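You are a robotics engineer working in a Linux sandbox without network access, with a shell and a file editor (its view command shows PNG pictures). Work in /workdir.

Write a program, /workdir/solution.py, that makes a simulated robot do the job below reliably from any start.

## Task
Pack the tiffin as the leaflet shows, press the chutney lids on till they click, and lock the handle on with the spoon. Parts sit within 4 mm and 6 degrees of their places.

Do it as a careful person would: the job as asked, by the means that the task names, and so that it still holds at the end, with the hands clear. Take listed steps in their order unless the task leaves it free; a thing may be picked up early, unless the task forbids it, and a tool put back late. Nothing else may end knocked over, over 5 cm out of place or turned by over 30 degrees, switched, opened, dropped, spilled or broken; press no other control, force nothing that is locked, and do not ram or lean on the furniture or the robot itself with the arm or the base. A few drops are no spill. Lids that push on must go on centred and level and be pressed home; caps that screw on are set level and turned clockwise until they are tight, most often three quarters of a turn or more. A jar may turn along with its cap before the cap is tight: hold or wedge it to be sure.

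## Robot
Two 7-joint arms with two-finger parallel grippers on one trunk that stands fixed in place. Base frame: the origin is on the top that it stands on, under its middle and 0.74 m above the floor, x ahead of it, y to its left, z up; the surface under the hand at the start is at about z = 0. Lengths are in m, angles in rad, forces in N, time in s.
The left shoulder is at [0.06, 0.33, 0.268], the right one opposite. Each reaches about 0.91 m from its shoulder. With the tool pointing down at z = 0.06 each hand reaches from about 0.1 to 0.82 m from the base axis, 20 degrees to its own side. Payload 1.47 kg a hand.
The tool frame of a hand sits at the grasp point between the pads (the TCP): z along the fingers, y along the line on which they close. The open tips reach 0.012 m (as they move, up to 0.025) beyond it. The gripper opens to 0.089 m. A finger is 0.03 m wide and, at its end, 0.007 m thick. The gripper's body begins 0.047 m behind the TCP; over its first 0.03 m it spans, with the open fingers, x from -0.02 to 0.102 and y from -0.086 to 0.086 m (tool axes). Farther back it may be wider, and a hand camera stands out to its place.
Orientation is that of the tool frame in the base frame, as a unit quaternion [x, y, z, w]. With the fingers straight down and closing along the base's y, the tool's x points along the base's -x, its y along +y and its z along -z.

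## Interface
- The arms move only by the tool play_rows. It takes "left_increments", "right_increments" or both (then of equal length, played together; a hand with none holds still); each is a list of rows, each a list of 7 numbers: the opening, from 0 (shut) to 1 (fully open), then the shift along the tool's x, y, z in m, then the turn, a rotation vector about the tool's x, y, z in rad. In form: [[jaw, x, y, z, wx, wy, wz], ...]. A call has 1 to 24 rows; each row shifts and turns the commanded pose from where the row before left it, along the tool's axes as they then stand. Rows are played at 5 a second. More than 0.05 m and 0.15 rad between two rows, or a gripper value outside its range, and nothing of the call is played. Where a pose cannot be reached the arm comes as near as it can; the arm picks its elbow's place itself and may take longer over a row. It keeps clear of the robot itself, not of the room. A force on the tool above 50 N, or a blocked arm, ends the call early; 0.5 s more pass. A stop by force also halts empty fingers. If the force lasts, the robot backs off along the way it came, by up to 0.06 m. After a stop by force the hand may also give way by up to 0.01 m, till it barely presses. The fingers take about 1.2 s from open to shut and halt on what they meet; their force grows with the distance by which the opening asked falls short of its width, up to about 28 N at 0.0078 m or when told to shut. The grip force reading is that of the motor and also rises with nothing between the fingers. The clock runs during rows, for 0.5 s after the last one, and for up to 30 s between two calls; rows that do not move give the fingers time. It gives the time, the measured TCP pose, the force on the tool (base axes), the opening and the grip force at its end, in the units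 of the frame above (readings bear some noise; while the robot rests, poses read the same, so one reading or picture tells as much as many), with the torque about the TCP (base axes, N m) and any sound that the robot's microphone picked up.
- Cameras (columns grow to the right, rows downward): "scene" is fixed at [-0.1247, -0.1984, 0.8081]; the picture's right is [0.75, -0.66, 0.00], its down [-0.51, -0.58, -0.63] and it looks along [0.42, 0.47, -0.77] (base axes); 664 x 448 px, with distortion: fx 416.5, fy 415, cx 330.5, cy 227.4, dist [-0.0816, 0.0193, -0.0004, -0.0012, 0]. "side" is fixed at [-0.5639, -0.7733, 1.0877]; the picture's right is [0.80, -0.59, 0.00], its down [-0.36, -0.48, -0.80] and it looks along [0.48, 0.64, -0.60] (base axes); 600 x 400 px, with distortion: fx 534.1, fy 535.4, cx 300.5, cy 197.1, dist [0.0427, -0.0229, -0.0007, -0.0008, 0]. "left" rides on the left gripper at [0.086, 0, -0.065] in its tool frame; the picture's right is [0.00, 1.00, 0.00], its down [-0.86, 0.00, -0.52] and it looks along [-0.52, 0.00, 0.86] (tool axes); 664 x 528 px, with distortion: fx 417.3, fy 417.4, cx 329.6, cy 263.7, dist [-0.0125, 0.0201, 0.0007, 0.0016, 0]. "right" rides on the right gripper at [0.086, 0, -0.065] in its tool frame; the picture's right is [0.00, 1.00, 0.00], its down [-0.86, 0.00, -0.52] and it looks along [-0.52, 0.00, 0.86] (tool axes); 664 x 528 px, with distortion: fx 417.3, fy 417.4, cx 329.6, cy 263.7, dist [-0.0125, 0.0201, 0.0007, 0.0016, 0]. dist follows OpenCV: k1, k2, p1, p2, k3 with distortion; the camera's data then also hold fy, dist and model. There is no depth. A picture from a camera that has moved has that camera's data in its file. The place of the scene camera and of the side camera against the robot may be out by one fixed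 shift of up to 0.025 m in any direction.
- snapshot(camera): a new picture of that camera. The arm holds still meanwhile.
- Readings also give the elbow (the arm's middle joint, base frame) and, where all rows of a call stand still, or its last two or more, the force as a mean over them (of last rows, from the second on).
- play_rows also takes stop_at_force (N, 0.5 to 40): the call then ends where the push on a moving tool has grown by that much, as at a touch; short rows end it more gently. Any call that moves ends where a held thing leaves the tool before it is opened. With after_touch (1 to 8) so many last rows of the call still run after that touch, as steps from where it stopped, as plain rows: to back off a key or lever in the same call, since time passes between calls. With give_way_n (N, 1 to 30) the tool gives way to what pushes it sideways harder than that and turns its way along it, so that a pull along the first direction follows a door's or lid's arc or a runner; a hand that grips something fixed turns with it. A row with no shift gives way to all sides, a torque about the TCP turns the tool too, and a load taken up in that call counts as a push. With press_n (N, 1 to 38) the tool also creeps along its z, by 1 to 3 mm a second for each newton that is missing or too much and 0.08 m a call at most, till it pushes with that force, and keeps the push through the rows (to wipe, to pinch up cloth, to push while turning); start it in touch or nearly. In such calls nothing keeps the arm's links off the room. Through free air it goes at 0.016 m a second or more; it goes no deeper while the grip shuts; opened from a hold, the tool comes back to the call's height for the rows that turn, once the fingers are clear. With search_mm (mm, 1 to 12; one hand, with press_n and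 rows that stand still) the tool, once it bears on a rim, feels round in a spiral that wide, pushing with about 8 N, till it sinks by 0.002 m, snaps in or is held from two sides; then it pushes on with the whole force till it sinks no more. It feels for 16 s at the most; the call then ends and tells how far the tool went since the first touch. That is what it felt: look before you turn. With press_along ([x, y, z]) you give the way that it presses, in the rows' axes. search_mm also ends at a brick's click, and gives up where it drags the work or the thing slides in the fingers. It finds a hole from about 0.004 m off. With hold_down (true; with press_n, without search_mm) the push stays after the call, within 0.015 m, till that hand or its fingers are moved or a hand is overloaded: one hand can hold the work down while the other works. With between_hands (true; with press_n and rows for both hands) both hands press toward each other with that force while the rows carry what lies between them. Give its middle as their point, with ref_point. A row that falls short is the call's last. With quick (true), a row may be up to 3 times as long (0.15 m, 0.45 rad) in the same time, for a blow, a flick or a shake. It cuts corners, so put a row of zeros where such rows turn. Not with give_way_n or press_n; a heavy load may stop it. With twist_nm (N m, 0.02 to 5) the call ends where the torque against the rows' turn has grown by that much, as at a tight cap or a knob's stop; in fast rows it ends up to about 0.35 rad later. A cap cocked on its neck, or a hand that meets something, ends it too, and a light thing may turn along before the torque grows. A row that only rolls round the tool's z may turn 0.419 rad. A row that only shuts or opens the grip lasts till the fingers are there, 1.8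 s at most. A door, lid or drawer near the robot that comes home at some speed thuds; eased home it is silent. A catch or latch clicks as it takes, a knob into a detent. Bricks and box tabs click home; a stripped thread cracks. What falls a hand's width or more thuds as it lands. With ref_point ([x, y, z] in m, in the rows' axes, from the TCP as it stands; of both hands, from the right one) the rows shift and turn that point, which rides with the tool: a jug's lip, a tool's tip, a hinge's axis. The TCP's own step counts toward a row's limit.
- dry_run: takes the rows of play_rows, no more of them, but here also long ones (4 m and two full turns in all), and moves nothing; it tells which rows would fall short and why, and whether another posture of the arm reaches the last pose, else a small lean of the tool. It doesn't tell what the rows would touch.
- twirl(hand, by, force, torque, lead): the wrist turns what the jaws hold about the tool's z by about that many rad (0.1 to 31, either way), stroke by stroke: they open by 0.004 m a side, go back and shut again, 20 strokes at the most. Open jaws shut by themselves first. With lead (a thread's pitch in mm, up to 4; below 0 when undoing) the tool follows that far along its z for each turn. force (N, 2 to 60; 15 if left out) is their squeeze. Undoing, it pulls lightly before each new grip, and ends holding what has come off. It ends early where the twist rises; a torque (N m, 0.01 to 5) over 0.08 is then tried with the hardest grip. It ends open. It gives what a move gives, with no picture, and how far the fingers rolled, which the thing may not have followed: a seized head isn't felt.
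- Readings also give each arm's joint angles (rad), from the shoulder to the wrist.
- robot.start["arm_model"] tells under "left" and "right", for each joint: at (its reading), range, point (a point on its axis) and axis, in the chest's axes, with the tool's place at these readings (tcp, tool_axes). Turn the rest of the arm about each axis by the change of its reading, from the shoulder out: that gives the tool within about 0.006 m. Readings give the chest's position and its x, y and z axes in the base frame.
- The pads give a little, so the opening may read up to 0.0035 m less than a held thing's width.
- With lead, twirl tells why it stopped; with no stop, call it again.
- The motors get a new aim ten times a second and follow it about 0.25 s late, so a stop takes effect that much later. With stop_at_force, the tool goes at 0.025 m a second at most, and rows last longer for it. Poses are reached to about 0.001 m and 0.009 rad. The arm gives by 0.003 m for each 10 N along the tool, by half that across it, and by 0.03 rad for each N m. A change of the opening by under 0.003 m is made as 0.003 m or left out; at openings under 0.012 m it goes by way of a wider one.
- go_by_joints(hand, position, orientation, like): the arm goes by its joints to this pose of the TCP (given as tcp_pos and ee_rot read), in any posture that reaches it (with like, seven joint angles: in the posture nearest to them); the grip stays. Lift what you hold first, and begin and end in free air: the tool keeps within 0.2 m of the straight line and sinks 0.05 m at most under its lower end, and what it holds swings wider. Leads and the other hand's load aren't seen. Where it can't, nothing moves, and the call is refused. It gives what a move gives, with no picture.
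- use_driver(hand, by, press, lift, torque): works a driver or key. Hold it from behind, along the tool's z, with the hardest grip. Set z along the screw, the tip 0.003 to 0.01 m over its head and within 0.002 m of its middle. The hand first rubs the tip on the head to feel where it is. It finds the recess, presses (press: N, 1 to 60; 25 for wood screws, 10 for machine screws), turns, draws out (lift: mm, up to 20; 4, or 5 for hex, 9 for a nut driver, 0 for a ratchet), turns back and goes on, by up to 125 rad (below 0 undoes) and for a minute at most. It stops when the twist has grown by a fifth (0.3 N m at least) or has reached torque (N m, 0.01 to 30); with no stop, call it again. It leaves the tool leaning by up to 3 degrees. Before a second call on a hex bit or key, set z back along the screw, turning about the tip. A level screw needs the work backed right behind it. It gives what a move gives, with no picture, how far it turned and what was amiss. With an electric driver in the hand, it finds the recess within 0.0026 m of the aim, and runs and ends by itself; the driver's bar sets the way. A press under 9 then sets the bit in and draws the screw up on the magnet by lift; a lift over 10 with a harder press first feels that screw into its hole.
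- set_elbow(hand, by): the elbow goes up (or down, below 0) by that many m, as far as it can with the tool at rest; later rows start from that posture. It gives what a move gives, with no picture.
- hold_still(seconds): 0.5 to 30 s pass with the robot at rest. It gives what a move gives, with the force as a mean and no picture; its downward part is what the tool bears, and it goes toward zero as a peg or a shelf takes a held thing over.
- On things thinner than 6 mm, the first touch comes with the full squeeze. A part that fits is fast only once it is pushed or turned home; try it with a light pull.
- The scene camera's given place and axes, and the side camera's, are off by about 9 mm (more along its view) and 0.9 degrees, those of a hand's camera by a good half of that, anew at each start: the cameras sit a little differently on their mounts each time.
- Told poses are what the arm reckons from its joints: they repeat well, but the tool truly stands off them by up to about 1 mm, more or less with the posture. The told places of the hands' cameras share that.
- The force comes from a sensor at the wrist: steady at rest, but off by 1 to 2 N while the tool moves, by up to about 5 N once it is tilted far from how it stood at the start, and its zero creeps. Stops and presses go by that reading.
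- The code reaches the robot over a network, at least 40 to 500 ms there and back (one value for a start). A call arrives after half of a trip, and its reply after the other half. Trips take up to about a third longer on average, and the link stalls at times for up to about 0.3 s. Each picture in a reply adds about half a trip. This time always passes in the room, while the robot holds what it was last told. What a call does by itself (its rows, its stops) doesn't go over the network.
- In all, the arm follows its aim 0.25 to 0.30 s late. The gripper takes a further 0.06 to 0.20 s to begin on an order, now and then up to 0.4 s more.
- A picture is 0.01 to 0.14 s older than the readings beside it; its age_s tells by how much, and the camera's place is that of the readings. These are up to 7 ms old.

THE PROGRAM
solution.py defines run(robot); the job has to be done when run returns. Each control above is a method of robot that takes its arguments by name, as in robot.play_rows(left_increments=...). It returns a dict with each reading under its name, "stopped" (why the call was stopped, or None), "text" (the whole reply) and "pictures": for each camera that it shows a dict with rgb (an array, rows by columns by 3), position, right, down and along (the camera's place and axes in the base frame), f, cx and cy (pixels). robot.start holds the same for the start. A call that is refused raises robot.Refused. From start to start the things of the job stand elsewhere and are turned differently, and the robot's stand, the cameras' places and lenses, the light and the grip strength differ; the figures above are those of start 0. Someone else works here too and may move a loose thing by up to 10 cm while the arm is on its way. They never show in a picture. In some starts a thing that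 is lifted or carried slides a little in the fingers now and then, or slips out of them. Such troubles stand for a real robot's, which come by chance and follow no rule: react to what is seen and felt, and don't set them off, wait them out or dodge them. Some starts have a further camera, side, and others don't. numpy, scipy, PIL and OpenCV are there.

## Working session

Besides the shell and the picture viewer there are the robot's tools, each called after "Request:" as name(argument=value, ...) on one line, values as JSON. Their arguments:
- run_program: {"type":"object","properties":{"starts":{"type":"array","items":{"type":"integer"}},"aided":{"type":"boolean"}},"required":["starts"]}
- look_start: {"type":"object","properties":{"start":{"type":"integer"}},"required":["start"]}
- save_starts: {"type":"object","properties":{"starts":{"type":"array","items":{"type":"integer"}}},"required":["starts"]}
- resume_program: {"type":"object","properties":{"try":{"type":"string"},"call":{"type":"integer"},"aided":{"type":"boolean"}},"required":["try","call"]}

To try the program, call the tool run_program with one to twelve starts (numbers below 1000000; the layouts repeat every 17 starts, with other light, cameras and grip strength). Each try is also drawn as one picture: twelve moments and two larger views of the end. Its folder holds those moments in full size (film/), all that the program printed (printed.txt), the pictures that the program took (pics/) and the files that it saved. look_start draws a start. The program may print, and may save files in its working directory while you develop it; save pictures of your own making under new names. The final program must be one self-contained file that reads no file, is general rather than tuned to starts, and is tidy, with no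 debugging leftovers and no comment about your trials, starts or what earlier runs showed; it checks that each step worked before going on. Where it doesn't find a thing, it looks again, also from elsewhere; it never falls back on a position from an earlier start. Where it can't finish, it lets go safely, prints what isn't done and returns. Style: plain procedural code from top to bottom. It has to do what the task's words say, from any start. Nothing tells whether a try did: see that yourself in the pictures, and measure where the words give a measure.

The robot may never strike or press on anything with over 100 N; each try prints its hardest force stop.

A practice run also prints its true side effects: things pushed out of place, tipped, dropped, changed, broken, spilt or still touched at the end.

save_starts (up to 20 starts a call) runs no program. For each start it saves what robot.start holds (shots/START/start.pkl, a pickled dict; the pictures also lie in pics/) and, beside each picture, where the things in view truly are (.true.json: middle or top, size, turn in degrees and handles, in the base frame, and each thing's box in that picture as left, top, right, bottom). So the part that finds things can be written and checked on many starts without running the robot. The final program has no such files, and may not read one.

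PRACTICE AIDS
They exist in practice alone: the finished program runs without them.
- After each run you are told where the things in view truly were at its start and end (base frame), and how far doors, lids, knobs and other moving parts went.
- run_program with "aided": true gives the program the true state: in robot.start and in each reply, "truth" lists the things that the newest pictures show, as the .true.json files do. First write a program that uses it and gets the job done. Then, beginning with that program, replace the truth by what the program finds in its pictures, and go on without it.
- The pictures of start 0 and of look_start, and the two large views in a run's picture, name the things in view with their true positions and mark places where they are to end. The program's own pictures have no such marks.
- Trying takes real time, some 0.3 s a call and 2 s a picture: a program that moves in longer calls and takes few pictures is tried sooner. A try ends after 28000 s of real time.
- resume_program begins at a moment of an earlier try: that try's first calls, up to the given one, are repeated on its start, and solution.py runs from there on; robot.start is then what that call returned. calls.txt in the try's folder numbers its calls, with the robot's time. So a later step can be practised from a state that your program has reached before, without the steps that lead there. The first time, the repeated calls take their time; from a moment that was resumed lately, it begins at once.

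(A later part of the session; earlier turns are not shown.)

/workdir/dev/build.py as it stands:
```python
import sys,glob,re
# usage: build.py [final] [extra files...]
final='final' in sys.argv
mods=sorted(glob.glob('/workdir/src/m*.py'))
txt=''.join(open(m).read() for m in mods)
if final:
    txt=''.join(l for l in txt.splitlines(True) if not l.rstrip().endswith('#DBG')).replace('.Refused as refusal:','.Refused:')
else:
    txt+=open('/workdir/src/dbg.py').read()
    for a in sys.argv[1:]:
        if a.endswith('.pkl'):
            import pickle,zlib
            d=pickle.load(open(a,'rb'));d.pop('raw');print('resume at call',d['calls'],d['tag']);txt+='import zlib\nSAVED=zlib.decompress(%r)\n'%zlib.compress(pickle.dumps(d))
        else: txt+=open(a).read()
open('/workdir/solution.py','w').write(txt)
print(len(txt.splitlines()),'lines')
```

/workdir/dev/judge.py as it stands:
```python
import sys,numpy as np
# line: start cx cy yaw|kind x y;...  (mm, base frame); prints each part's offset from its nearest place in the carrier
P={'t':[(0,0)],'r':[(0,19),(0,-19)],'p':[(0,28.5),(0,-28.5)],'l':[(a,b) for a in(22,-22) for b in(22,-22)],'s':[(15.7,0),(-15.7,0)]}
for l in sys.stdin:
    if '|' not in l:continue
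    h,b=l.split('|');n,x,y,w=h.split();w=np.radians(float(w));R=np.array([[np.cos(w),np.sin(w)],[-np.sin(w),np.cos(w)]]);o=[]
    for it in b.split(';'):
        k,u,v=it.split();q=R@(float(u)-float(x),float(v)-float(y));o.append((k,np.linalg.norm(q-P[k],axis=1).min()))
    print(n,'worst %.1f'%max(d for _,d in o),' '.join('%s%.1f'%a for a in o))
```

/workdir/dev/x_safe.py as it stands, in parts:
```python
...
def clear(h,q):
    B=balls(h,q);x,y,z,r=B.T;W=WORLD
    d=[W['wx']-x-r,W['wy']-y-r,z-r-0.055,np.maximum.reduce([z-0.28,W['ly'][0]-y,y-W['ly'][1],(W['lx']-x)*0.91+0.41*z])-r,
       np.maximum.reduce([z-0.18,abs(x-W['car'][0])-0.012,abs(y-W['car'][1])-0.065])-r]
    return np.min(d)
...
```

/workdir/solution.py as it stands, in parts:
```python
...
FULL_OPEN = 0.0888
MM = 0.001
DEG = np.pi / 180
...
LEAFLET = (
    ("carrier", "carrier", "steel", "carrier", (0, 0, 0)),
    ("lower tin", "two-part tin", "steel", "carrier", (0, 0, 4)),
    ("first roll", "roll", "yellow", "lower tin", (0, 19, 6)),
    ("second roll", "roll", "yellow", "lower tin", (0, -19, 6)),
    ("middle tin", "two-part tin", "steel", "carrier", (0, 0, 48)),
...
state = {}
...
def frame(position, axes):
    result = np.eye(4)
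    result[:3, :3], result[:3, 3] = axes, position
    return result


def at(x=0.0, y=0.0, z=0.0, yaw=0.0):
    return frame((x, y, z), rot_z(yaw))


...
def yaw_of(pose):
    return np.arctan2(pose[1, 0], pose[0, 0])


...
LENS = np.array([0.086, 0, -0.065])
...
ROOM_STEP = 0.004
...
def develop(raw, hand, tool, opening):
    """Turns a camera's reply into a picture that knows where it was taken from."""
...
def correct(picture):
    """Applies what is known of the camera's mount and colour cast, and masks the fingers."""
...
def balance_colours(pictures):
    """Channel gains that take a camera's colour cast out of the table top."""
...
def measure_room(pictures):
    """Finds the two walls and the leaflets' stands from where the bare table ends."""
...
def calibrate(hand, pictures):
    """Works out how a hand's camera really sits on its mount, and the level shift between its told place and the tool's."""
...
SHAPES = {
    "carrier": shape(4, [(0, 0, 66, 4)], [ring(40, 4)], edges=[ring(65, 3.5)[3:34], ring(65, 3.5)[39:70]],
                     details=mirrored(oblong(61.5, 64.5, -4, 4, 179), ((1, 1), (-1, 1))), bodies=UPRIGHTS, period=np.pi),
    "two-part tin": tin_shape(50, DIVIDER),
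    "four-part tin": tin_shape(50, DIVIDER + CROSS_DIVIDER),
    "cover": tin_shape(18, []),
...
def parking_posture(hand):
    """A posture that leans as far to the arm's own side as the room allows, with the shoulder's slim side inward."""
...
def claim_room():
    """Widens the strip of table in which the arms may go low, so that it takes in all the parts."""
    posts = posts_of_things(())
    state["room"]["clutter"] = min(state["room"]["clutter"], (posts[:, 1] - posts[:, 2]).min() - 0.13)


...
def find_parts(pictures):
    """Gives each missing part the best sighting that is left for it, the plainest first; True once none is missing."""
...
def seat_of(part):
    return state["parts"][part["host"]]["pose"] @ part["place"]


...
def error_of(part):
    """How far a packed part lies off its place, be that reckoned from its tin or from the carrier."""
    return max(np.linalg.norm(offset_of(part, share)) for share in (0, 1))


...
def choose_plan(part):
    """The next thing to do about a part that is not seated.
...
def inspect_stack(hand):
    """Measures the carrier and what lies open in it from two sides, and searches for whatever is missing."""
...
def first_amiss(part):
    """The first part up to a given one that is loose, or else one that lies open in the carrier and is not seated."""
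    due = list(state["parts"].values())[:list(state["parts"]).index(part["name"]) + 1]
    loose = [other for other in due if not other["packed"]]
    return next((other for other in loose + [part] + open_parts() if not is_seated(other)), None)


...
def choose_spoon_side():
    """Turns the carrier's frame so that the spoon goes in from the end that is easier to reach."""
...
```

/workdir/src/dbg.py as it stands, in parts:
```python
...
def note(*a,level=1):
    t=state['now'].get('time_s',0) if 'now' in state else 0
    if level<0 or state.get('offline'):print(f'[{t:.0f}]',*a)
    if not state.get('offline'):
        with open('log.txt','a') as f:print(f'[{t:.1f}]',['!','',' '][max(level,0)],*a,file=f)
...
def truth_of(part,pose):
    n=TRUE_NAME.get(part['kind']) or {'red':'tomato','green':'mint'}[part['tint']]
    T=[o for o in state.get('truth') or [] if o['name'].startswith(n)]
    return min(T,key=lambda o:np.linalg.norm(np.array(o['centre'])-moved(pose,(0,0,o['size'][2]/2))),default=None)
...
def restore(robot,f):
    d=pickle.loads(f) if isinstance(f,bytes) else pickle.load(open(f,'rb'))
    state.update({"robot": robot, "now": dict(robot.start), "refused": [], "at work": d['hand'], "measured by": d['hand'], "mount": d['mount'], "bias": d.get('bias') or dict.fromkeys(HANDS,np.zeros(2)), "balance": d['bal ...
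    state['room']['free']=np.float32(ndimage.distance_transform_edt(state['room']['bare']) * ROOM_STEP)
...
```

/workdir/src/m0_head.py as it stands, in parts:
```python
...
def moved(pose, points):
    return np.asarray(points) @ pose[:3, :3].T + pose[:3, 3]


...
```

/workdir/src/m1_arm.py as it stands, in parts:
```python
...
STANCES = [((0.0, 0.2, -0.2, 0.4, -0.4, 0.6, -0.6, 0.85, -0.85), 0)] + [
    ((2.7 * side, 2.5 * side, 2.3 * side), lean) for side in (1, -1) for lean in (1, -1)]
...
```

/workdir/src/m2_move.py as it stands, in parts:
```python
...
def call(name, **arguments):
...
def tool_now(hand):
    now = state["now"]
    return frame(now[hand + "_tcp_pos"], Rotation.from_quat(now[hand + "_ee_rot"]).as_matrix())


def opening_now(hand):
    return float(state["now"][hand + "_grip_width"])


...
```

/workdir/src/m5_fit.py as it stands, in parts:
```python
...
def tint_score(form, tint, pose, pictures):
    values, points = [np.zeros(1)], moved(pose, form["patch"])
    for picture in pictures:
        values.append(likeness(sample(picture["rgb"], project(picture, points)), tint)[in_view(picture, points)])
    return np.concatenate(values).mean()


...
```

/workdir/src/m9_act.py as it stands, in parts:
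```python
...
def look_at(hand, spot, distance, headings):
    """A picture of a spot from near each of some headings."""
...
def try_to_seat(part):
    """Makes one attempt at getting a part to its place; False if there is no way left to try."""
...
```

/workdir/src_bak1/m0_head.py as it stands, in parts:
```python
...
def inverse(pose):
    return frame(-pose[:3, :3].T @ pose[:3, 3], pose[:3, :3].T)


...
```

```bash
cd /workdir; cat > dev/replay.py <<'EOF'
# rebuilds the program's state from the pictures of a final-build run
import glob,json,os,sys,cv2,numpy as np
exec(open('/workdir/src_bak11/solution.py' if os.environ.get('OLD') else '/workdir/solution.py').read())
np.set_printoptions(precision=4,suppress=True,linewidth=200)
CAM=frame(LENS,np.c_[(0,1,0),(-0.8552,0,-0.5183),(-0.5183,0,0.8552)])
def load(p,opening=FULL_OPEN):
    j=json.load(open(p[:-4]+'.json'));j['rgb']=cv2.imread(p)[...,::-1].copy();hand='left' if 'left' in os.path.basename(p) else 'right'
    told=frame(j['position'],Rotation.from_matrix(np.c_[j['right'],j['down'],j['along']]).as_matrix())
    return develop(j,hand,told@inverse(CAM),opening)
def begin(d,n):
    state.clear()
    state.update({"now": {}, "refused": [], "at work": "right", "measured by": None,"mount": dict.fromkeys(HANDS, np.zeros(6)), "balance": dict.fromkeys(HANDS, np.ones(3)),"bias": dict.fromkeys(HANDS, np.zeros(2)),"jaw": dict.fromkeys(HANDS, FULL_OPEN), "heard": [], "chance": np.random.default_rng(0)})
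    state["parts"] = {name: {"name": name, "kind": kind, "tint": tint, "form": SHAPES[kind], "host": host,"place": at(*np.multiply(place, MM)), "pose": None, "stood": None,"packed": kind == "carrier", "fast": kind != "lid", "lost": False, "tries": 0, "misses": 0} for name, kind, tint, host, place in LEAFLET}
    ps=sorted((p for p in glob.glob(d+'/pics/*.png') if '/000_' not in p),key=lambda p:int(os.path.basename(p).split('_')[0]))
    P=[load(p) for p in ps[:n]]
    for h in HANDS:
        own=[p for p in P[:12] if p['hand']==h];state['balance'][h]=balance_colours(own)
    for p in P:correct(p)
    state['room']=measure_room(P[:12]);state["parked"] = {hand: parking_posture(hand) for hand in HANDS}
    for h in HANDS:calibrate(h,P)
    print('found',find_parts(P))
    bare = measure_room(P)["bare"];state["room"].update(bare=bare, free=np.float32(ndimage.distance_transform_edt(bare) * ROOM_STEP));claim_room()
    for h in HANDS:state['now'][h+'_joint angles']=state['parked'][h]
    return ps
def inspect_with(pics):
    g=globals();old=g['look_at'],g['take_over'],g['tool_now'],g['find_again']
    g['look_at']=lambda *a:pics;g['take_over']=lambda h:state.update({'at work':h});g['tool_now']=lambda h:pics[0]['tool'];g['find_again']=lambda p,h:print('LOST',p['name'])
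    r=inspect_stack(pics[0]['hand']);g['look_at'],g['take_over'],g['tool_now'],g['find_again']=old;return r
EOF
cat > dev/t_120.py <<'EOF'
exec(open('dev/replay.py').read())
d='runs/083_start120';ps=begin(d,30);P=state['parts']
choose_spoon_side();print(yaw_of(P['carrier']['pose'])/DEG)
for n in ['lower tin','first roll','second roll','middle tin','red pot']:
    P[n].update(pose=seat_of(P[n]),packed=True)
for a,b in [('543_left','546_left'),('553_right','557_right'),('563_left','566_left'),('572_right','577_right')]:
    pics=[load(f'{d}/pics/{x}.png',0.044 if 'left' in x else 0) for x in (a,b)]
    print(inspect_with(pics),a,[ (P[n]['pose'][:3,3]*1000).round(1) for n in ('carrier','middle tin','red pot')],round(yaw_of(P['middle tin']['pose'])/DEG,1),'err',error_of(P['red pot']),first_amiss(P['green pot'])['name'])
    for n in ('green pot','red pot'):
      for hs in (('left',),('right',)):
        HANDS=hs;pl=choose_plan(P[n]);print('  ',n,hs,round(pl['cost'],2),pl.get('deed'),pl.get('spot') is not None,pl.get('seat_turn') is not None and round(yaw_of(pl['seat_turn'])/DEG))
    HANDS=('left','right')
EOF
time python3 dev/t_120.py
```

```text
found True
-82.73519894988058
True 543_left [array([250.8, 306.5,   0.3]), array([250.8, 307.3,  48.9]), array([278.5, 311. ,  54.9])] -81.1 err 0.0008820554444564403 green pot
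   green pot ('left',) 6.89 None False 99
   green pot ('right',) 7.3 None False -84
   red pot ('left',) 1.99 None False -90
   red pot ('right',) 2.67 None False -90
True 553_right [array([250.3, 305.9,  -0.3]), array([250.5, 306.6,  47.2]), array([278.3, 310.2,  53.2])] -81.2 err 0.0009025871726984409 green pot
   green pot ('left',) 7.42 None False 99
   green pot ('right',) 5.86 None False -84
   red pot ('left',) 2.3 None False -90
   red pot ('right',) 2.37 None False -90
True 563_left [array([251. , 306.4,   0.4]), array([250.9, 307.3,  49.1]), array([278.6, 310.9,  55.1])] -81.3 err 0.0008679718980893325 green pot
   green pot ('left',) 6.86 None False 99
   green pot ('right',) 6.2 None False -84
   red pot ('left',) 1.98 None False -90
   red pot ('right',) 2.66 None False -90
True 572_right [array([250.2, 306. ,  -0.5]), array([250.5, 306.9,  47.4]), array([278.3, 310.3,  53.4])] -81.3 err 0.0009263141821202629 green pot
   green pot ('left',) 7.46 None False 99
   green pot ('right',) 6.32 None False -84
   red pot ('left',) 2.3 None False -90
   red pot ('right',) 2.37 None False -90
real	1m55.667s
user	1m47.869s
sys	0m2.758s
```

View /workdir/runs/083_start116/film.png

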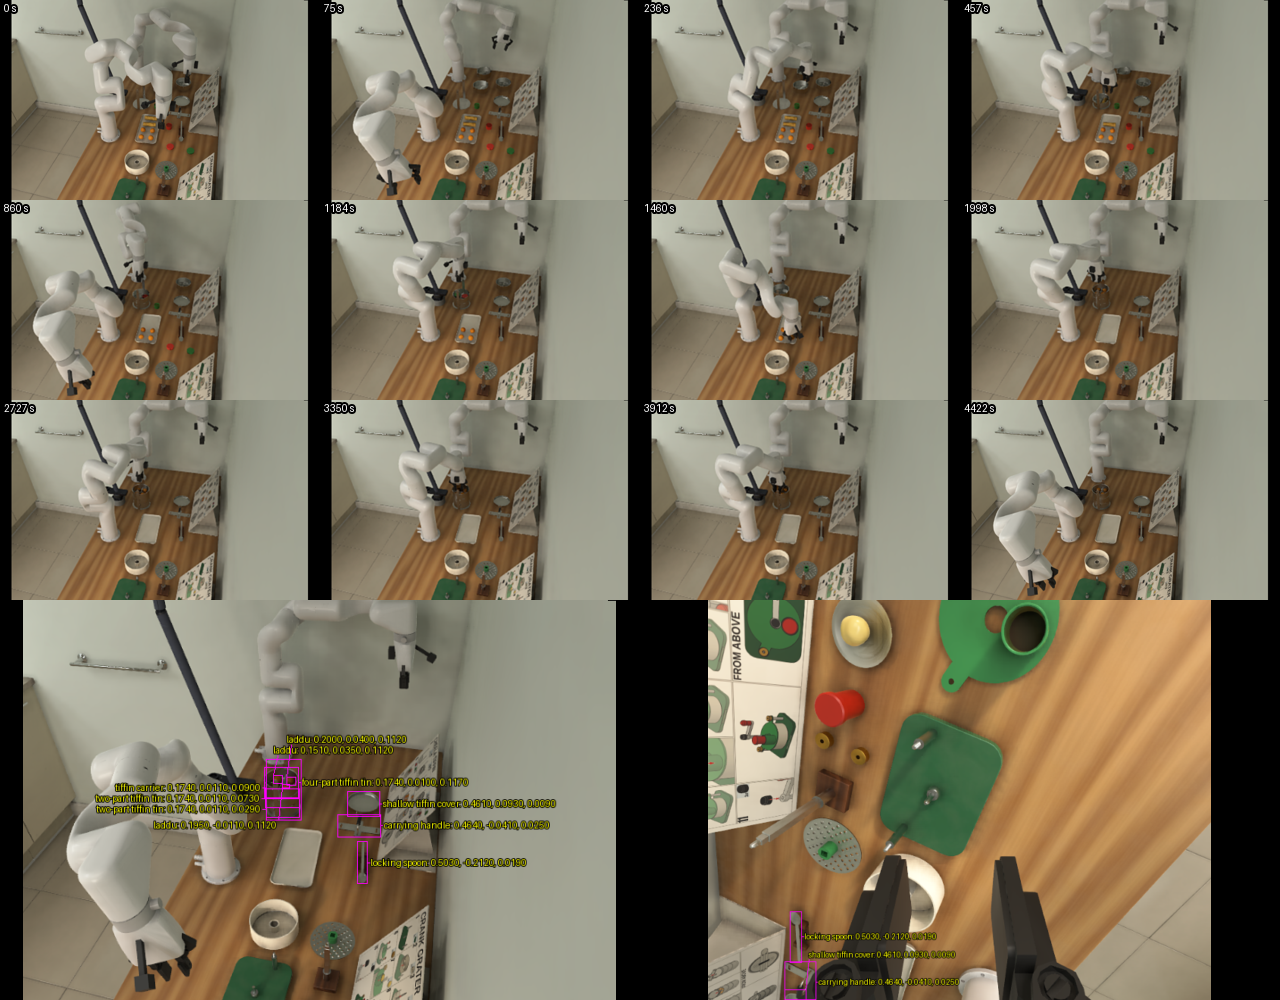

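```bash
cd /workdir; cat > dev/seq.py <<'EOF'
import glob,os,sys
d='runs/'+sys.argv[1];t0,t1=map(float,sys.argv[2:4])
C=[l.split() for l in open(d+'/calls.txt')]
ps=iter(sorted((p for p in glob.glob(d+'/pics/*.png') if '/000_' not in p),key=lambda p:int(os.path.basename(p).split('_')[0])))
o=''
for c in C:
    s={'go_by_joints':'j','play_rows':'r','hold_still':'','dry_run':'D'}.get(c[3],'?')
    if c[3]=='snapshot':
        p=os.path.basename(next(ps,'none_x'));s=f" [{c[0]}@{float(c[1]):.0f}={p.split('_')[0]}{p.split('_')[1][0].upper()}] "
    if t0<=float(c[1])<=t1:o+=s
print(o)
EOF
python3 dev/seq.py 083_start116 1300 4500
```

```text
rrrrr [620@1324=676L] rrrrrrrrr [631@1347=687L] rrj [636@1362=692L] j [639@1369=695L] jjj [644@1381=700R] j [647@1387=704R] jrjDjDrr [657@1405=714R] rrrrrrr [666@1421=723R] rrrrrrr [675@1437=732R] rrrrrrr [684@1453=741R] rrrrr [691@1465=749R] rrjr [697@1479=755R] rr [701@1484=759R] rrrrrrrjj [712@1503=770R] j [715@1509=773R] jjj [720@1522=778L] j [723@1529=781L] rjDjDrr [732@1548=791L] rrrrrrr [741@1564=800L] rrrrrrrr [751@1580=810L] rrrrrrr [760@1596=819L] rrrrr [767@1607=826L] rrrrrrrrrrrrjjr [784@1633=844L] rr [788@1638=848L] rrrrrrrj [798@1656=858L] j [801@1662=861L] rjDjDrr [810@1680=870L] rrrrrrr [819@1696=879L] rrrrrrr [828@1712=889L] rrrrrrr [837@1728=898L] rrrrr [844@1740=905L] rrjr [850@1755=911L] rr [854@1761=915L] rrrrrrrj [864@1778=925L] j [867@1784=928L] rjDjDrr [876@1802=938L] rrrrrrr [885@1818=947L] rrrrrrr [894@1834=956L] rrrrrrrr [904@1851=966L] rrrrr [911@1863=973L] rrjr [917@1876=979L] rr [921@1882=983L] rrrrrrrj [931@1900=994L] j [934@1906=997L] jjj [939@1920=1002R] j [942@1926=1005R] jrjDjDr [951@1939=1014R] rrrrrrrrrjj [964@1962=1027R] j [967@1969=1030R] jjDjDr [975@1979=1038R] rrrrrrrrrjj [988@2003=1052R] j [991@2009=1055R]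 jjDjDr [999@2020=1063R] rrrrrrrrjj [1011@2042=1075R] j [1014@2049=1078R] jjDjDr [1022@2060=1086R] rrrrrrrrrrrjj [1037@2088=1101R] j [1040@2094=1104R] jjDjDr [1048@2104=1113R] rrrrrrrrrrjj [1062@2130=1127R] j [1065@2136=1130R] jjDjDr [1073@2147=1138R] rrrrrrrrjj [1085@2169=1150R] j [1088@2175=1153R] jjDjDr [1096@2186=1161R] rrrrrrrrrrrrrrrrjj [1116@2222=1182R] j [1119@2228=1185R] jjDjDr [1127@2239=1193R] rrrrrrrrrrrrrjj [1144@2270=1210R] j [1147@2276=1213R] jjDjDr [1155@2286=1221R] rrrrrrrrrrrrrjj [1172@2317=1238R] j [1175@2323=1241R] jjDjDr [1183@2334=1250R] rrrrrrrrrrjj [1197@2360=1264R] j [1200@2366=1267R] jjDjDr [1208@2378=1275R] rrrrrrrrrrjj [1222@2404=1289R] j [1225@2411=1292R] jjDjDr [1233@2421=1300R] rrrrrrrrrrrrjj [1249@2450=1316R] j [1252@2456=1319R] jjDjDr [1260@2467=1328R] rrrrrrrrrrrrjj [1276@2497=1344R] j [1279@2504=1347R] jjDjDr [1287@2514=1355R] rrrrrrrrjj [1299@2537=1367R] j [1302@2543=1370R] jjDjDr [1310@2557=1378R] rrrrrrrrrjj [1323@2581=1391R] j [1326@2587=1394R] jjDjDr [1334@2598=1403R] rrrrrrrrrrrrrjj [1351@2632=1420R] j [1354@2638=1423R] jjDjDr [1362@2653=1431R] rrrrrrrjj [1373@2673=1442R] j [1376@2679=1445R] jjDjDr [1384@2691=1453R] rrrrrrrrrrrjj [1399@2718=1468R] j [1402@2725=1471R] jjDjDr [1410@2735=1480R] rrrrrrrrrrrrjj [1426@2766=1496R] j [1429@2772=1499R] jjDjDr [1437@2783=1507R] rrrrrrrrrrrjj [1452@2811=1522R] j [1455@2818=1525R] jrjDrrrrrjj [1469@2879=1540R] j [1472@2885=1543R] jrjDjDr [1481@2898=1552R] rrrrrrrrrrrrjj [1497@2928=1568R] j [1500@2935=1571R] jjDjDr [1508@2946=1579R] rrrrrrrrrjj [1521@2970=1592R] j [1524@2976=1595R] jjDjDr [1532@2986=1603R] rrrrrrrrrjj [1545@3011=1616R] j [1548@3017=1619R] jrjDrrrrrjj [1562@3069=1634R] j [1565@3075=1637R] jrjDjDr [1574@3088=1646R] rrrrrrrrrjj [1587@3112=1659R] j [1590@3118=1662R] jjDjDr [1598@3129=1670R]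 rrrrrrrrrrrrjj [1614@3160=1686R] j [1617@3166=1689R] jjDjDr [1625@3180=1697R] rrrrrrrrjj [1637@3204=1710R] j [1640@3211=1713R] jjDjDr [1648@3221=1721R] rrrrrrjj [1658@3241=1731R] j [1661@3247=1734R] jjDjDr [1669@3258=1742R] rrrrrrrrrrjj [1683@3284=1756R] j [1686@3290=1759R] jjDjDr [1694@3301=1767R] rrrrrrrrrrjj [1708@3328=1781R] j [1711@3335=1784R] jjDjDr [1719@3345=1792R] rrrrrrrjj [1730@3365=1804R] j [1733@3372=1807R] jjDjDr [1741@3382=1815R] rrrrrrrrrrrrjj [1757@3412=1831R] j [1760@3418=1834R] jjDjDr [1768@3429=1842R] rrrrrrrrrrrrjj [1784@3458=1858R] j [1787@3464=1861R] jjDjDr [1795@3479=1869R] rrrrrrrrrrjj [1809@3505=1883R] j [1812@3511=1886R] jjDjDr [1820@3525=1894R] rrrrrrrrrrrrrrrjj [1839@3560=1914R] j [1842@3567=1917R] jjDjDr [1850@3578=1925R] rrrrrrrrjj [1862@3601=1937R] j [1865@3607=1940R] jjDjDr [1873@3621=1948R] rrrrrrrrrrrrjj [1889@3650=1964R] j [1892@3656=1967R] jjDjDr [1900@3670=1975R] rrrrrrrrrrjj [1914@3697=1989R] j [1917@3703=1992R] jjDjDr [1925@3719=2001R] rrrrrrrrrrrrrrjj [1943@3751=2019R] j [1946@3757=2022R] jjDjDr [1954@3771=2030R] rrrrrrrrrrjj [1968@3798=2044R] j [1971@3805=2047R] jjDjDr [1979@3815=2055R] rrrrrrrrrjj [1992@3839=2068R] j [1995@3846=2071R] jjDjDr [2003@3856=2079R] rrrrrrrrjj [2015@3879=2091R] j [2018@3885=2094R] jjDjDr [2026@3896=2102R] rrrrrrrrrrrrjj [2042@3926=2119R] j [2045@3932=2122R] jjDjDr [2053@3943=2130R] rrrrrrrrrrjj [2067@3969=2144R] j [2070@3975=2147R] jjDjDr [2078@3986=2155R] rrrrrrrrrrjj [2092@4013=2169R] j [2095@4020=2172R] jjDjDr [2103@4031=2180R] rrrrrrrrrrrrjj [2119@4061=2196R] j [2122@4067=2199R] jjDjDr [2130@4078=2207R] rrrrrrjj [2140@4098=2217R] j [2143@4105=2220R] jjDjDr [2151@4116=2228R] rrrrrrrrrrjj [2165@4141=2243R] j [2168@4148=2246R] jjDjDr [2176@4159=2254R] rrrrrrrrrrjj [2190@4184=2268R] j [2193@4191=2271R]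 jjDjDr [2201@4202=2279R] rrrrrrrrrrrrjj [2217@4233=2295R] j [2220@4239=2298R] jjDjDr [2228@4250=2306R] rrrrrrrrrrjj [2242@4276=2320R] j [2245@4282=2323R] jjDjDr [2253@4293=2331R] rrrrrrrrjj [2265@4316=2343R] j [2268@4322=2346R] jjDjDr [2276@4333=2354R] rrrrrrrrrrjj [2290@4359=2369R] j [2293@4366=2372R] jjDjDr [2301@4377=2380R] rrrrrrrrrrrrjj [2317@4408=2396R] j [2320@4414=2399R] jjj
```

```bash
cd /workdir; cat > dev/t_116.py <<'EOF'
exec(open('dev/replay.py').read())
import pickle
d='runs/083_start116';ps=begin(d,30);P=state['parts']
choose_spoon_side();print(yaw_of(P['carrier']['pose'])/DEG)
P['carrier']['pose'][:2,3]=(.174,.011)
for n in list(P)[1:14]:
    P[n].update(pose=seat_of(P[n]),packed=True,fast=True)
pickle.dump(state,open('/tmp/s116.pkl','wb'))
ps=[p for p in ps if int(os.path.basename(p).split('_')[0])>=1002]
num=lambda p:int(os.path.basename(p).split('_')[0])
L=list(P)[10:14]
for a,b in zip(ps,ps[1:]):
    if num(b)-num(a)==3:
        inspect_with([load(a,.0323),load(b,.0323)])
        T=inverse(P['upper tin']['pose'])
        print(num(a),' | '.join('%5.1f %5.1f'%tuple((T@P[n]['pose'])[:2,3]*1000)+(' *' if error_of(P[n])>.0025 else '  ') for n in L))
        for n in L:P[n].update(packed=True,lost=False)
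EOF
time python3 dev/t_116.py
python3 - <<'EOF'
import cv2,numpy as np
d='/workdir/runs/083_start116/pics/'
I=[cv2.imread(d+f'{n}_right.png') for n in (1002,1005,1014,2346,2354,2399)]
cv2.imwrite('/workdir/pics/b.png',np.vstack([np.hstack(I[:3]),np.hstack(I[3:])]))
EOF
```

```text
found True
-93.33932333499581
1002  20.4  21.6   | -22.3 -24.0   | -23.9  20.8   |  24.4 -22.4 *
1027  20.2  21.9   | -22.5 -24.0   | -24.0  20.7   |  24.2 -22.1 *
1052  19.9  22.2   | -22.6 -24.0   | -24.2  21.3   |  22.7 -22.2  
1075  19.9  22.1   | -22.7 -24.0   | -24.4  21.0 * |  22.6 -22.4  
1101  19.7  22.2   | -23.0 -24.2   | -24.5  21.3 * |  22.3 -22.6  
1127  20.0  20.8   | -23.1 -24.2   | -24.5  20.5 * |  22.2 -22.6  
1150  20.0  20.7   | -22.6 -22.1   | -24.4  20.4 * |  22.0 -22.8  
1182  19.7  20.9 * | -22.9 -22.0   | -25.1  20.1 * |  21.7 -22.9  
1210  19.7  20.8 * | -23.0 -22.1   | -25.2  20.1 * |  21.5 -23.0  
1238  19.3  21.4 * | -23.3 -22.1   | -25.5  20.8 * |  21.1 -23.0  
1264  20.5  20.2   | -23.6 -22.1   | -25.5  20.9 * |  20.8 -23.2  
1289  20.3  20.4   | -23.9 -22.4   | -25.9  20.6 * |  20.6 -23.5  
1316  20.0  20.6   | -24.0 -22.3   | -25.8  21.0 * |  20.5 -23.5  
1344  19.8  20.7 * | -24.4 -22.4   | -25.6  22.5 * |  20.0 -23.7 *
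1367  19.8  20.6 * | -24.6 -22.6 * | -25.7  22.4 * |  21.0 -21.8  
1391  19.5  21.0 * | -21.8 -22.2   | -25.6  22.6 * |  21.0 -21.6  
1420  19.3  21.0 * | -22.2 -22.4   | -26.3  22.5 * |  20.7 -21.9  
1442  22.9  22.3   | -22.3 -22.6   | -26.3  22.6 * |  20.4 -21.9  
1468  22.7  22.6   | -22.5 -22.6   | -26.8  21.6 * |  20.3 -21.9  
1496  22.4  22.8   | -22.9 -22.6   | -26.7  21.3 * |  19.8 -22.0  
1522  22.2  23.1   | -23.1 -22.6   | -23.3  20.9   |  19.6 -22.0  
1540  22.2  23.2 * | -23.3 -22.6   | -26.9  21.1 * |  19.5 -22.1 *
1568  21.8  23.5 * | -23.6 -22.6   | -26.8  21.7 * |  19.1 -22.2 *
1592  21.8  23.6 * | -23.9 -22.5   | -26.9  21.3 * |  21.2 -22.3  
1616  21.6  23.8 * | -23.9 -22.7   | -23.9  20.6   |  21.2 -22.3  
1634  21.4  24.0 * | -24.1 -22.6   | -27.4  21.1 * |  21.1 -22.3  
1659  22.0  19.0 * | -24.2 -22.8   | -27.3  20.6 * |  20.9 -22.4  
1686  21.6  19.4 * | -24.6 -22.8 * | -27.7  20.7 * |  20.7 -22.5  
1710  21.3  19.6 * | -24.9 -22.3 * | -27.9  20.9 * |  20.3 -22.5  
1731  21.3  19.7   | -24.7 -23.2 * | -27.9  21.4 * |  20.2 -22.5  
1756  21.1  20.0   | -24.6 -22.5 * | -28.0  21.8 * |  20.0 -22.4  
1781  20.7  20.4   | -25.0 -22.4 * | -25.2  20.4 * |  19.7 -22.5  
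1804  20.7  20.4   | -24.4 -23.8 * | -28.6  20.8 * |  19.6 -22.6  
1831  20.5  20.6   | -24.6 -23.7 * | -28.1  21.7 * |  19.3 -22.7 *
1858  20.2  20.8   | -25.2 -23.8 * | -28.4  22.5 * |  21.1 -21.7  
1883  20.0  21.2   | -25.3 -23.3 * | -28.6  22.8 * |  19.9 -23.6 *
1914  19.5  21.8 * | -26.1 -23.5 * | -29.0  23.1 * |  19.3 -23.8 *
1937  19.3  22.2 * | -26.1 -23.5 * | -29.2  23.3 * |  20.9 -23.0  
1964  19.2  22.5 * | -25.3 -24.6 * | -29.4  23.5 * |  20.5 -22.9  
1989  19.0  22.6 * | -24.8 -25.4 * | -29.6  23.7 * |  20.1 -23.1  
2019  19.1  23.1 * | -24.9 -25.1 * | -29.8  24.1 * |  19.9 -23.0  
2044  18.8  23.4 * | -25.4 -24.4 * | -30.1  24.6 * |  19.3 -22.9 *
2068  20.7  22.0   | -25.5 -24.4 * | -30.4  24.8 * |  19.3 -22.9 *
2091  20.6  22.1   | -25.0 -25.2 * | -30.5  25.1 * |  19.1 -22.9 *
2119  20.4  22.4   | -25.4 -25.2 * | -30.4  25.1 * |  19.2 -22.4 *
2144  20.2  22.9   | -25.7 -24.5 * | -30.5  25.4 * |  19.3 -22.2 *
2169  19.9  23.2   | -25.6 -24.4 * | -30.3  25.4 * |  19.1 -22.3 *
2196  19.9  23.3 * | -25.8 -24.7 * | -30.2  25.2 * |  18.9 -22.6 *
2217  19.7  23.8 * | -25.3 -25.4 * | -30.3  24.9 * |  19.0 -22.5 *
2243  19.5  24.2 * | -25.9 -24.7 * | -30.3  25.3 * |  19.8 -22.6  
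2268  21.6  20.5   | -26.2 -24.6 * | -30.3  25.2 * |  19.5 -22.7 *
2295  21.3  20.9   | -26.1 -24.7 * | -30.3  25.4 * |  19.0 -22.7 *
2320  21.0  21.1   | -26.3 -24.6 * | -30.2  25.4 * |  19.6 -22.8 *
2343  21.0  21.3   | -25.7 -25.2 * | -30.1  25.3 * |  19.5 -22.9 *
2369  20.9  21.7   | -26.4 -24.3 * | -30.1  25.4 * |  19.5 -22.8 *
2396  20.6  22.0   | -23.7 -23.4   | -30.0  25.3 * |  19.3 -22.9 *
real	1m52.608s
user	1m45.224s
sys	0m2.599s
```

View /workdir/pics/b.png

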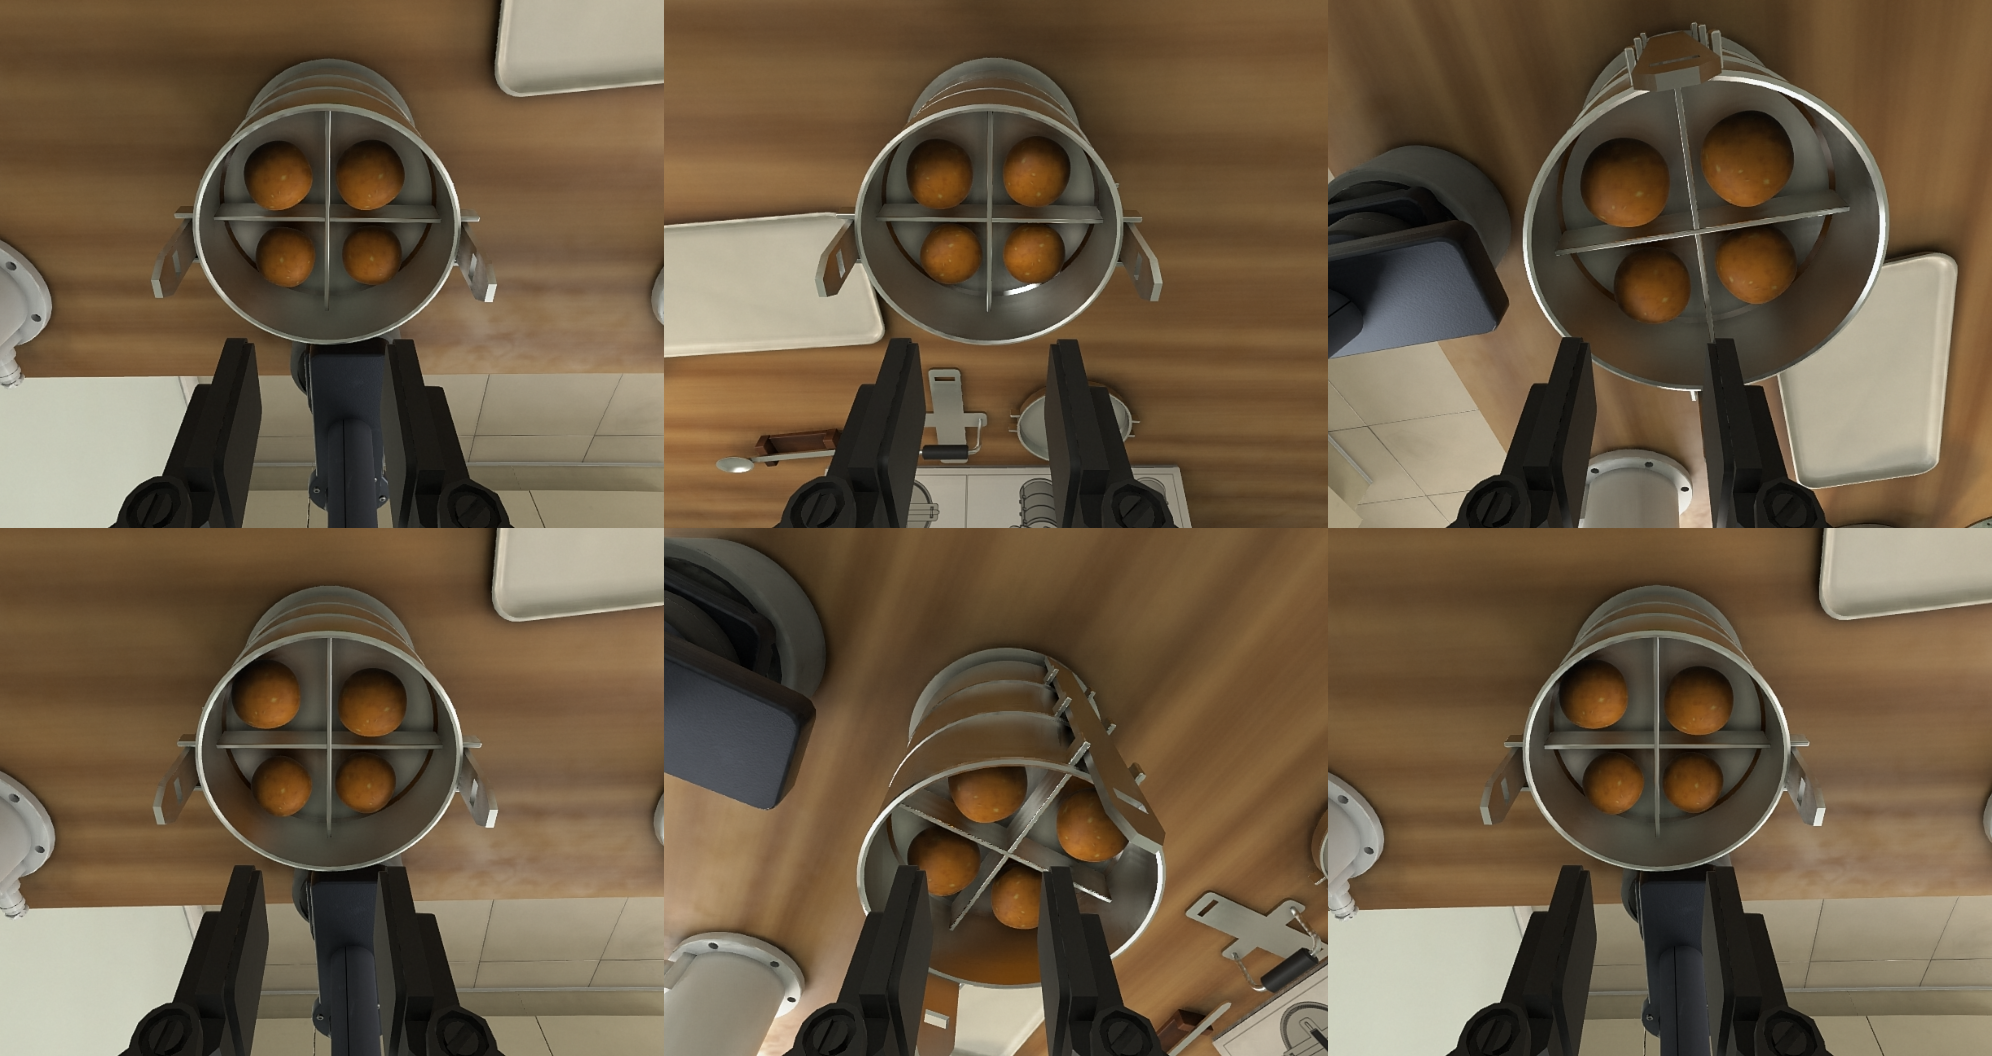

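```bash
cd /workdir; nproc; cat > /tmp/j.txt <<'EOF'
112 238 353 -8|t 238 354;t 239 354;t 239 353;s 253 351;r 235 334;r 242 373;l 263 373;l 213 335;l 256 329;l 221 379;p 234 326;p 243 382
113 289 68 -94|t 290 68;t 290 69;s 289 52;r 310 66;r 271 70;l 313 88;l 267 46;l 269 91;l 312 45;p 261 71;p 319 65
114 299 165 -90|t 298 165;t 299 164;s 299 149;r 279 164;r 319 164;l 321 187;l 278 142;l 322 142;l 277 188;p 326 164;p 271 164
115 247 176 -171|t 248 177;t 246 177;t 249 175;s 234 174;r 250 156;r 245 196;l 264 200;l 224 194;l 227 151;l 273 159;p 243 203;p 251 147
117 240 299 115|t 241 300;t 241 298;s 247 284;r 261 307;r 222 291;l 229 271;l 251 329;l 271 286;l 211 311;p 214 288;p 266 311
118 157 4 -73|t 156 4;t 156 3;s 162 -11;r 176 9;r 137 -3;l 142 -24;l 171 32;l 128 20;l 184 -9;p 130 -6;p 184 12
119 259 363 -83|t 258 364;s 260 349;r 237 359;r 277 366;l 235 385;l 240 339;l 283 343;l 275 385;p 231 359;p 286 367
121 296 252 27|t 296 251;t 297 252;s 310 258;r 306 234;r 287 269;l 326 242;l 269 261;l 307 282;l 286 221;p 309 225;p 282 275
EOF
python3 dev/judge.py < /tmp/j.txt; grep -n -A16 "^def squeeze\|^def shift_over" src/m9_act.py | cut -c1-260; cat dev/x_lad.py
```

```text
2
112 worst 2.1 t1.0 t1.4 t1.0 s0.6 r0.4 r1.8 l1.3 l0.7 l1.1 l2.1 p1.2 p1.3
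113 worst 2.6 t1.0 t1.4 s1.1 r2.2 r1.2 l0.7 l2.2 l0.6 l2.6 p1.1 p1.9
114 worst 1.8 t1.0 t1.0 s0.3 r1.4 r1.4 l0.0 l1.4 l1.4 l1.0 p1.8 p1.1
115 worst 2.5 t1.4 t1.4 t2.2 s2.5 r1.2 r1.6 l1.7 l2.2 l1.7 l1.5 p1.2 p1.0
117 worst 3.8 t1.4 t1.4 s0.9 r3.8 r0.8 l1.3 l0.8 l2.9 l1.4 p1.1 p0.2
118 worst 2.3 t1.0 t1.4 s0.4 r1.0 r2.3 l0.7 l0.8 l2.1 l1.7 p1.7 p0.4
119 worst 4.0 t1.4 s1.8 r3.6 r1.1 l2.9 l0.5 l1.0 l4.0 p0.6 p1.4
121 worst 2.7 t1.0 t1.0 s1.1 r1.7 r0.4 l0.6 l2.7 l1.4 l1.5 p1.6 p2.6
204:def squeeze(part, plan):
205-    """Shuts the fingers, on food no further than it takes to bear; False if they are not on the part then."""
206-    hand, soft = plan["hand"], part["kind"] in FOOD
207-    for notch in np.arange(5) + min(part["misses"], 2) if soft else [0]:
208-        set_jaw(hand, plan["loose"])
209-        set_jaw(hand, plan["tight"] - 0.8 * MM * notch, MM * soft)
210-        note("grip", state["jaw"][hand], opening_now(hand), state["now"][hand + "_grasp_force"], force_now(hand))  #DBG
211-        held_open = part["kind"] == "roll" or opening_now(hand) - state["jaw"][hand] > 0.5 * MM
212-        if held_open and state["now"][hand + "_grasp_force"] > (1 if part["kind"] == "roll" else 2.8):
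213-            return abs(opening_now(hand) - plan["width"]) < 3 * MM
214-    return False
215-
216-
217-def pick_up(part, plan):
218-    """Looks at the part under the hand and shuts the fingers on it; False if that fails."""
219-    hand = plan["hand"]
220-    set_jaw(hand, plan["wide"])
--
407:def shift_over(part, hand):
408-    """Takes a gripped part the last few millimetres to its seat. A laddu tends to roll, so every other time it is lifted."""
409-    start, lifted = tool_now(hand), part["kind"] == "laddu" and part["tries"] % 2 == 1
410-    lift = (2.2 if lifted else 0.5) * MM
411-    goal = at(*offset_of(part), lift) @ start
412-    if lifted:
413-        glide(hand, raised(start, lift), 0.7 * MM, 2.5)
414-    if glide(hand, goal, 0.7 * MM, 2.5):
415-        glide(hand, at(*shortfall(hand)[:2] * 0.7, 0.5 * MM - lift) @ goal, 0.7 * MM, 2.5)
416-
417-
418-def move_part(part, plan):
419-    """Carries a plan out. What is packed already is only shifted, except for a lid that would not click."""
420-    hand = plan["hand"]
421-    part["pose"] = part["pose"] @ plan["pick_turn"]
422-    rolls_on = part["kind"] == "laddu" and plan["spot"] is None and part["pose"][2, 3] < 0.01
423-    if not (pick_up_steadied if rolls_on else pick_up)(part, plan):

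def laddus(tag):
    T=[o for o in call('snapshot',camera='left').get('truth') or [] if o['name']=='laddu']
    out=[]
    for n in ('first','second','third','fourth'):
        p=state['parts'][n+' laddu'];o=min(T,key=lambda o:np.linalg.norm(np.array(o['centre'][:2])-p['pose'][:2,3]),default=None)
        if o is None:continue
        d=moved(inverse(seat_of(p)),o['centre'])*1000
        out.append('%s(%.1f,%.1f) y%d t%d'%(n[:2],d[0],d[1],o['yaw'],o['tilt']) if abs(d[:2]).max()<15 else '-')
    note(tag,*out,level=-1)
def over(hand,tool):
    for st in STANCES:
        j=best_posture(hand,st,tool,hand_balls(0),surroundings(hand))
        if j is not None:return travel(hand,j)
def rim_tool(z):
    c=state['parts']['upper tin']['pose']
    return min((c@at(yaw=a)@tool_down(0,58.8*MM,z+tip_reach(0),h) for a in (0,np.pi) for h in (0,np.pi)),key=lambda t:-t[:3,0]@(-1,0,0)+(t[0,3]))
def one(p):
    T=[o for o in call('snapshot',camera='left').get('truth') or [] if o['name']=='laddu']
    o=min(T,key=lambda o:np.linalg.norm(np.array(o['centre'][:2])-p['pose'][:2,3]),default=None)
    if o is None or np.linalg.norm(np.array(o['centre'][:2])-p['pose'][:2,3])>.015:return '-'
    d=moved(inverse(seat_of(p)),o['centre'])*1000;p['pose']=at(*(o['centre'][:2]-p['pose'][:2,3]))@p['pose']
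    return '(%.1f,%.1f) y%d t%d'%(d[0],d[1],o['yaw'],o['tilt'])
def tap(h):
    set_jaw(h,0);low=rim_tool(.05);over(h,raised(low,.07))
    glide(h,raised(low,.012));glide(h,raised(low,-.004),5*MM,4);glide(h,raised(low,.07))
def run(robot):
    restore(robot,SAVED);state['at work']=h='left';state['aim']={h:tool_now(h) for h in HANDS};state['calls']=0
    for p in state['parts'].values():p['stood']=None
    rng=np.random.default_rng(1);L=[state['parts'][n+' laddu'] for n in ('first','second','third','fourth')];home=[p['place'].copy() for p in L]
    for p in L:one(p)
    for i in range(24):
        p=L[i%4];p['tries']=(i//4)%2
        while True:
            p['place']=at(*rng.uniform(-2.5,2.5,2)*MM)@home[i%4]
            if 2.5*MM<error_of(p)<5*MM:break
        a=one(p);ok=try_to_seat(p);b=one(p);call('hold_still',seconds=10);c=one(p)
        line=f"{p['name'][:2]} lifted{p['tries']} {a} -> {b}"+(f" wait {c}" if c!=b else '')
        if 't35' not in c:
            tap(h);line+=' tap '+one(p)
        note(line,level=-1)
```

```bash
cd /workdir; cat > dev/t_drift.py <<'EOF'
exec(open('dev/replay.py').read())
d='runs/083_start'+sys.argv[1];x,y,w=map(float,sys.argv[2:5]);ps=begin(d,30);P=state['parts']
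P['carrier']['pose']=at(x*MM,y*MM,0,w*DEG)
for n in list(P)[1:14]:
    P[n].update(pose=seat_of(P[n]),packed=True,fast=True)
C=[l.split() for l in open(d+'/calls.txt')];S=[i for i,c in enumerate(C) if c[3]=='snapshot'];L=list(P)[10:14]
start={n:P[n]['pose'] for n in P}
for k in range(30,len(S)-1):
    between=[c[3] for c in C[S[k]+1:S[k+1]]]
    if 'play_rows' in between or 'dry_run' in between or ps[k][-8:]!=ps[k+1][-8:] or float(C[S[k]][1])<1200:continue
    pics=[load(p,.036) for p in ps[k:k+2]]
    seen=[tint_score(SHAPES['laddu'],'orange',P[n]['pose'],pics)>.3 for n in L]
    if not any(seen):continue
    for n,s in zip(L,seen):P[n].update(packed=s,lost=False)
    if not inspect_with(pics):continue
    T=inverse(P['upper tin']['pose'])
    print('%5.0f'%float(C[S[k]][1]),pics[0]['hand'][0],' | '.join('%5.1f %5.1f'%tuple((T@P[n]['pose'])[:2,3]*1000) if s else ' '*11 for n,s in zip(L,seen)),' tin',((inverse(P['carrier']['pose'])@P['upper tin']['pose'])[:3,3]*1000).round(1))
    for n in L:P[n].update(lost=False)
EOF
export OLD=1 OMP_NUM_THREADS=1 OPENBLAS_NUM_THREADS=1
( for a in "112 238 353 -8" "115 247 176 -171" "119 259 363 -83" "117 240 299 115" "118 157 4 -73" "116 174 11 -92"; do set -- $a; python3 dev/t_drift.py $a > /tmp/drift_$1.txt 2>&1; done ) > /dev/null 2>&1 &
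echo started
```

```text
started
```

```bash
cd /workdir; cat > /tmp/mk.py <<'EOF'
import pickle,numpy as np
s=pickle.load(open('/tmp/s116.pkl','rb'))
d=dict(raw=None,truth=None,hand='right',tag='116',mount=s['mount'],bias=s['bias'],balance=s['balance'],room={k:v for k,v in s['room'].items() if k!='free'},parts={n:{k:v for k,v in q.items() if k!='form'} for n,q in s['parts'].items()},calls=942,jaw=s['jaw'],parked=s['parked'],aims={})
pickle.dump(d,open('/workdir/dev/s116.pkl','wb'))
EOF
python3 /tmp/mk.py
cat > dev/x_116h.py <<'EOF'

LAD=[n+' laddu' for n in ('first','second','third','fourth')]
def show(tag):
    P=state['parts'];T=inverse(P['upper tin']['pose']);tr=[]
    for n in LAD:
        o=truth_of(P[n],P[n]['pose']);tr.append('y%d t%d'%(o['yaw'],o['tilt']) if o else '')
    note(tag,' | '.join('%5.1f %5.1f '%tuple((T@P[n]['pose'])[:2,3]*1000)+t for n,t in zip(LAD,tr)),level=-1)
def start(robot):
    restore(robot,SAVED);h='right';state['aim']={k:tool_now(k) for k in HANDS};state['calls']=0
    state['jaw']={k:opening_now(k) for k in HANDS}
    globals()['preference']=lambda hand,stance:9*(hand!='right')+1.5*(stance!=STANCES[0])
    own=look_at(h,moved(state['parts']['carrier']['pose'],(0,0,.07)),.255,np.array([0,90,180,-90])*DEG)
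    terms = np.vstack([np.c_[np.eye(3, 2), picture["tool"][:3, :3]] for picture in own])
    spans = np.concatenate([picture["told"][:3, 3] - moved(picture["tool"], LENS) for picture in own])
    state['bias'][h]=np.linalg.lstsq(terms, spans, rcond=0.05)[0][:2];print('bias',state['bias'][h])
    inspect_stack(h);inspect_stack(h);show('start')
    return h
EOF
cat > dev/x_116.py <<'EOF'
def run(robot):
    h=start(robot);P=state['parts']
    print([(o['name'][:9],o['centre'],o['tilt']) for o in state['truth'] if 'tin' in o['name'] or 'carrier' in o['name']])
    for _ in range(2):
        for _ in range(3):call('hold_still',seconds=30)
        inspect_stack(h);show('90 s')
    p=P['third laddu']
    for i in range(6):
        p['tries']+=1;plan=choose_plan(p)
        t=inverse(P['upper tin']['pose'])@p['pose']@plan['pick_turn']@plan['tool']
        note('try',p['tries'],'cost %.2f'%plan['cost'],'tool x',t[:2,0].round(2),'along',plan['tool'][0,3],level=-1)
        try_to_seat(p);inspect_stack(h);show('after')
EOF
python3 dev/build.py dev/s116.pkl dev/x_116h.py dev/x_116.py; cat /tmp/drift_*.txt
```

```text
resume at call 942 116
2344 lines
```

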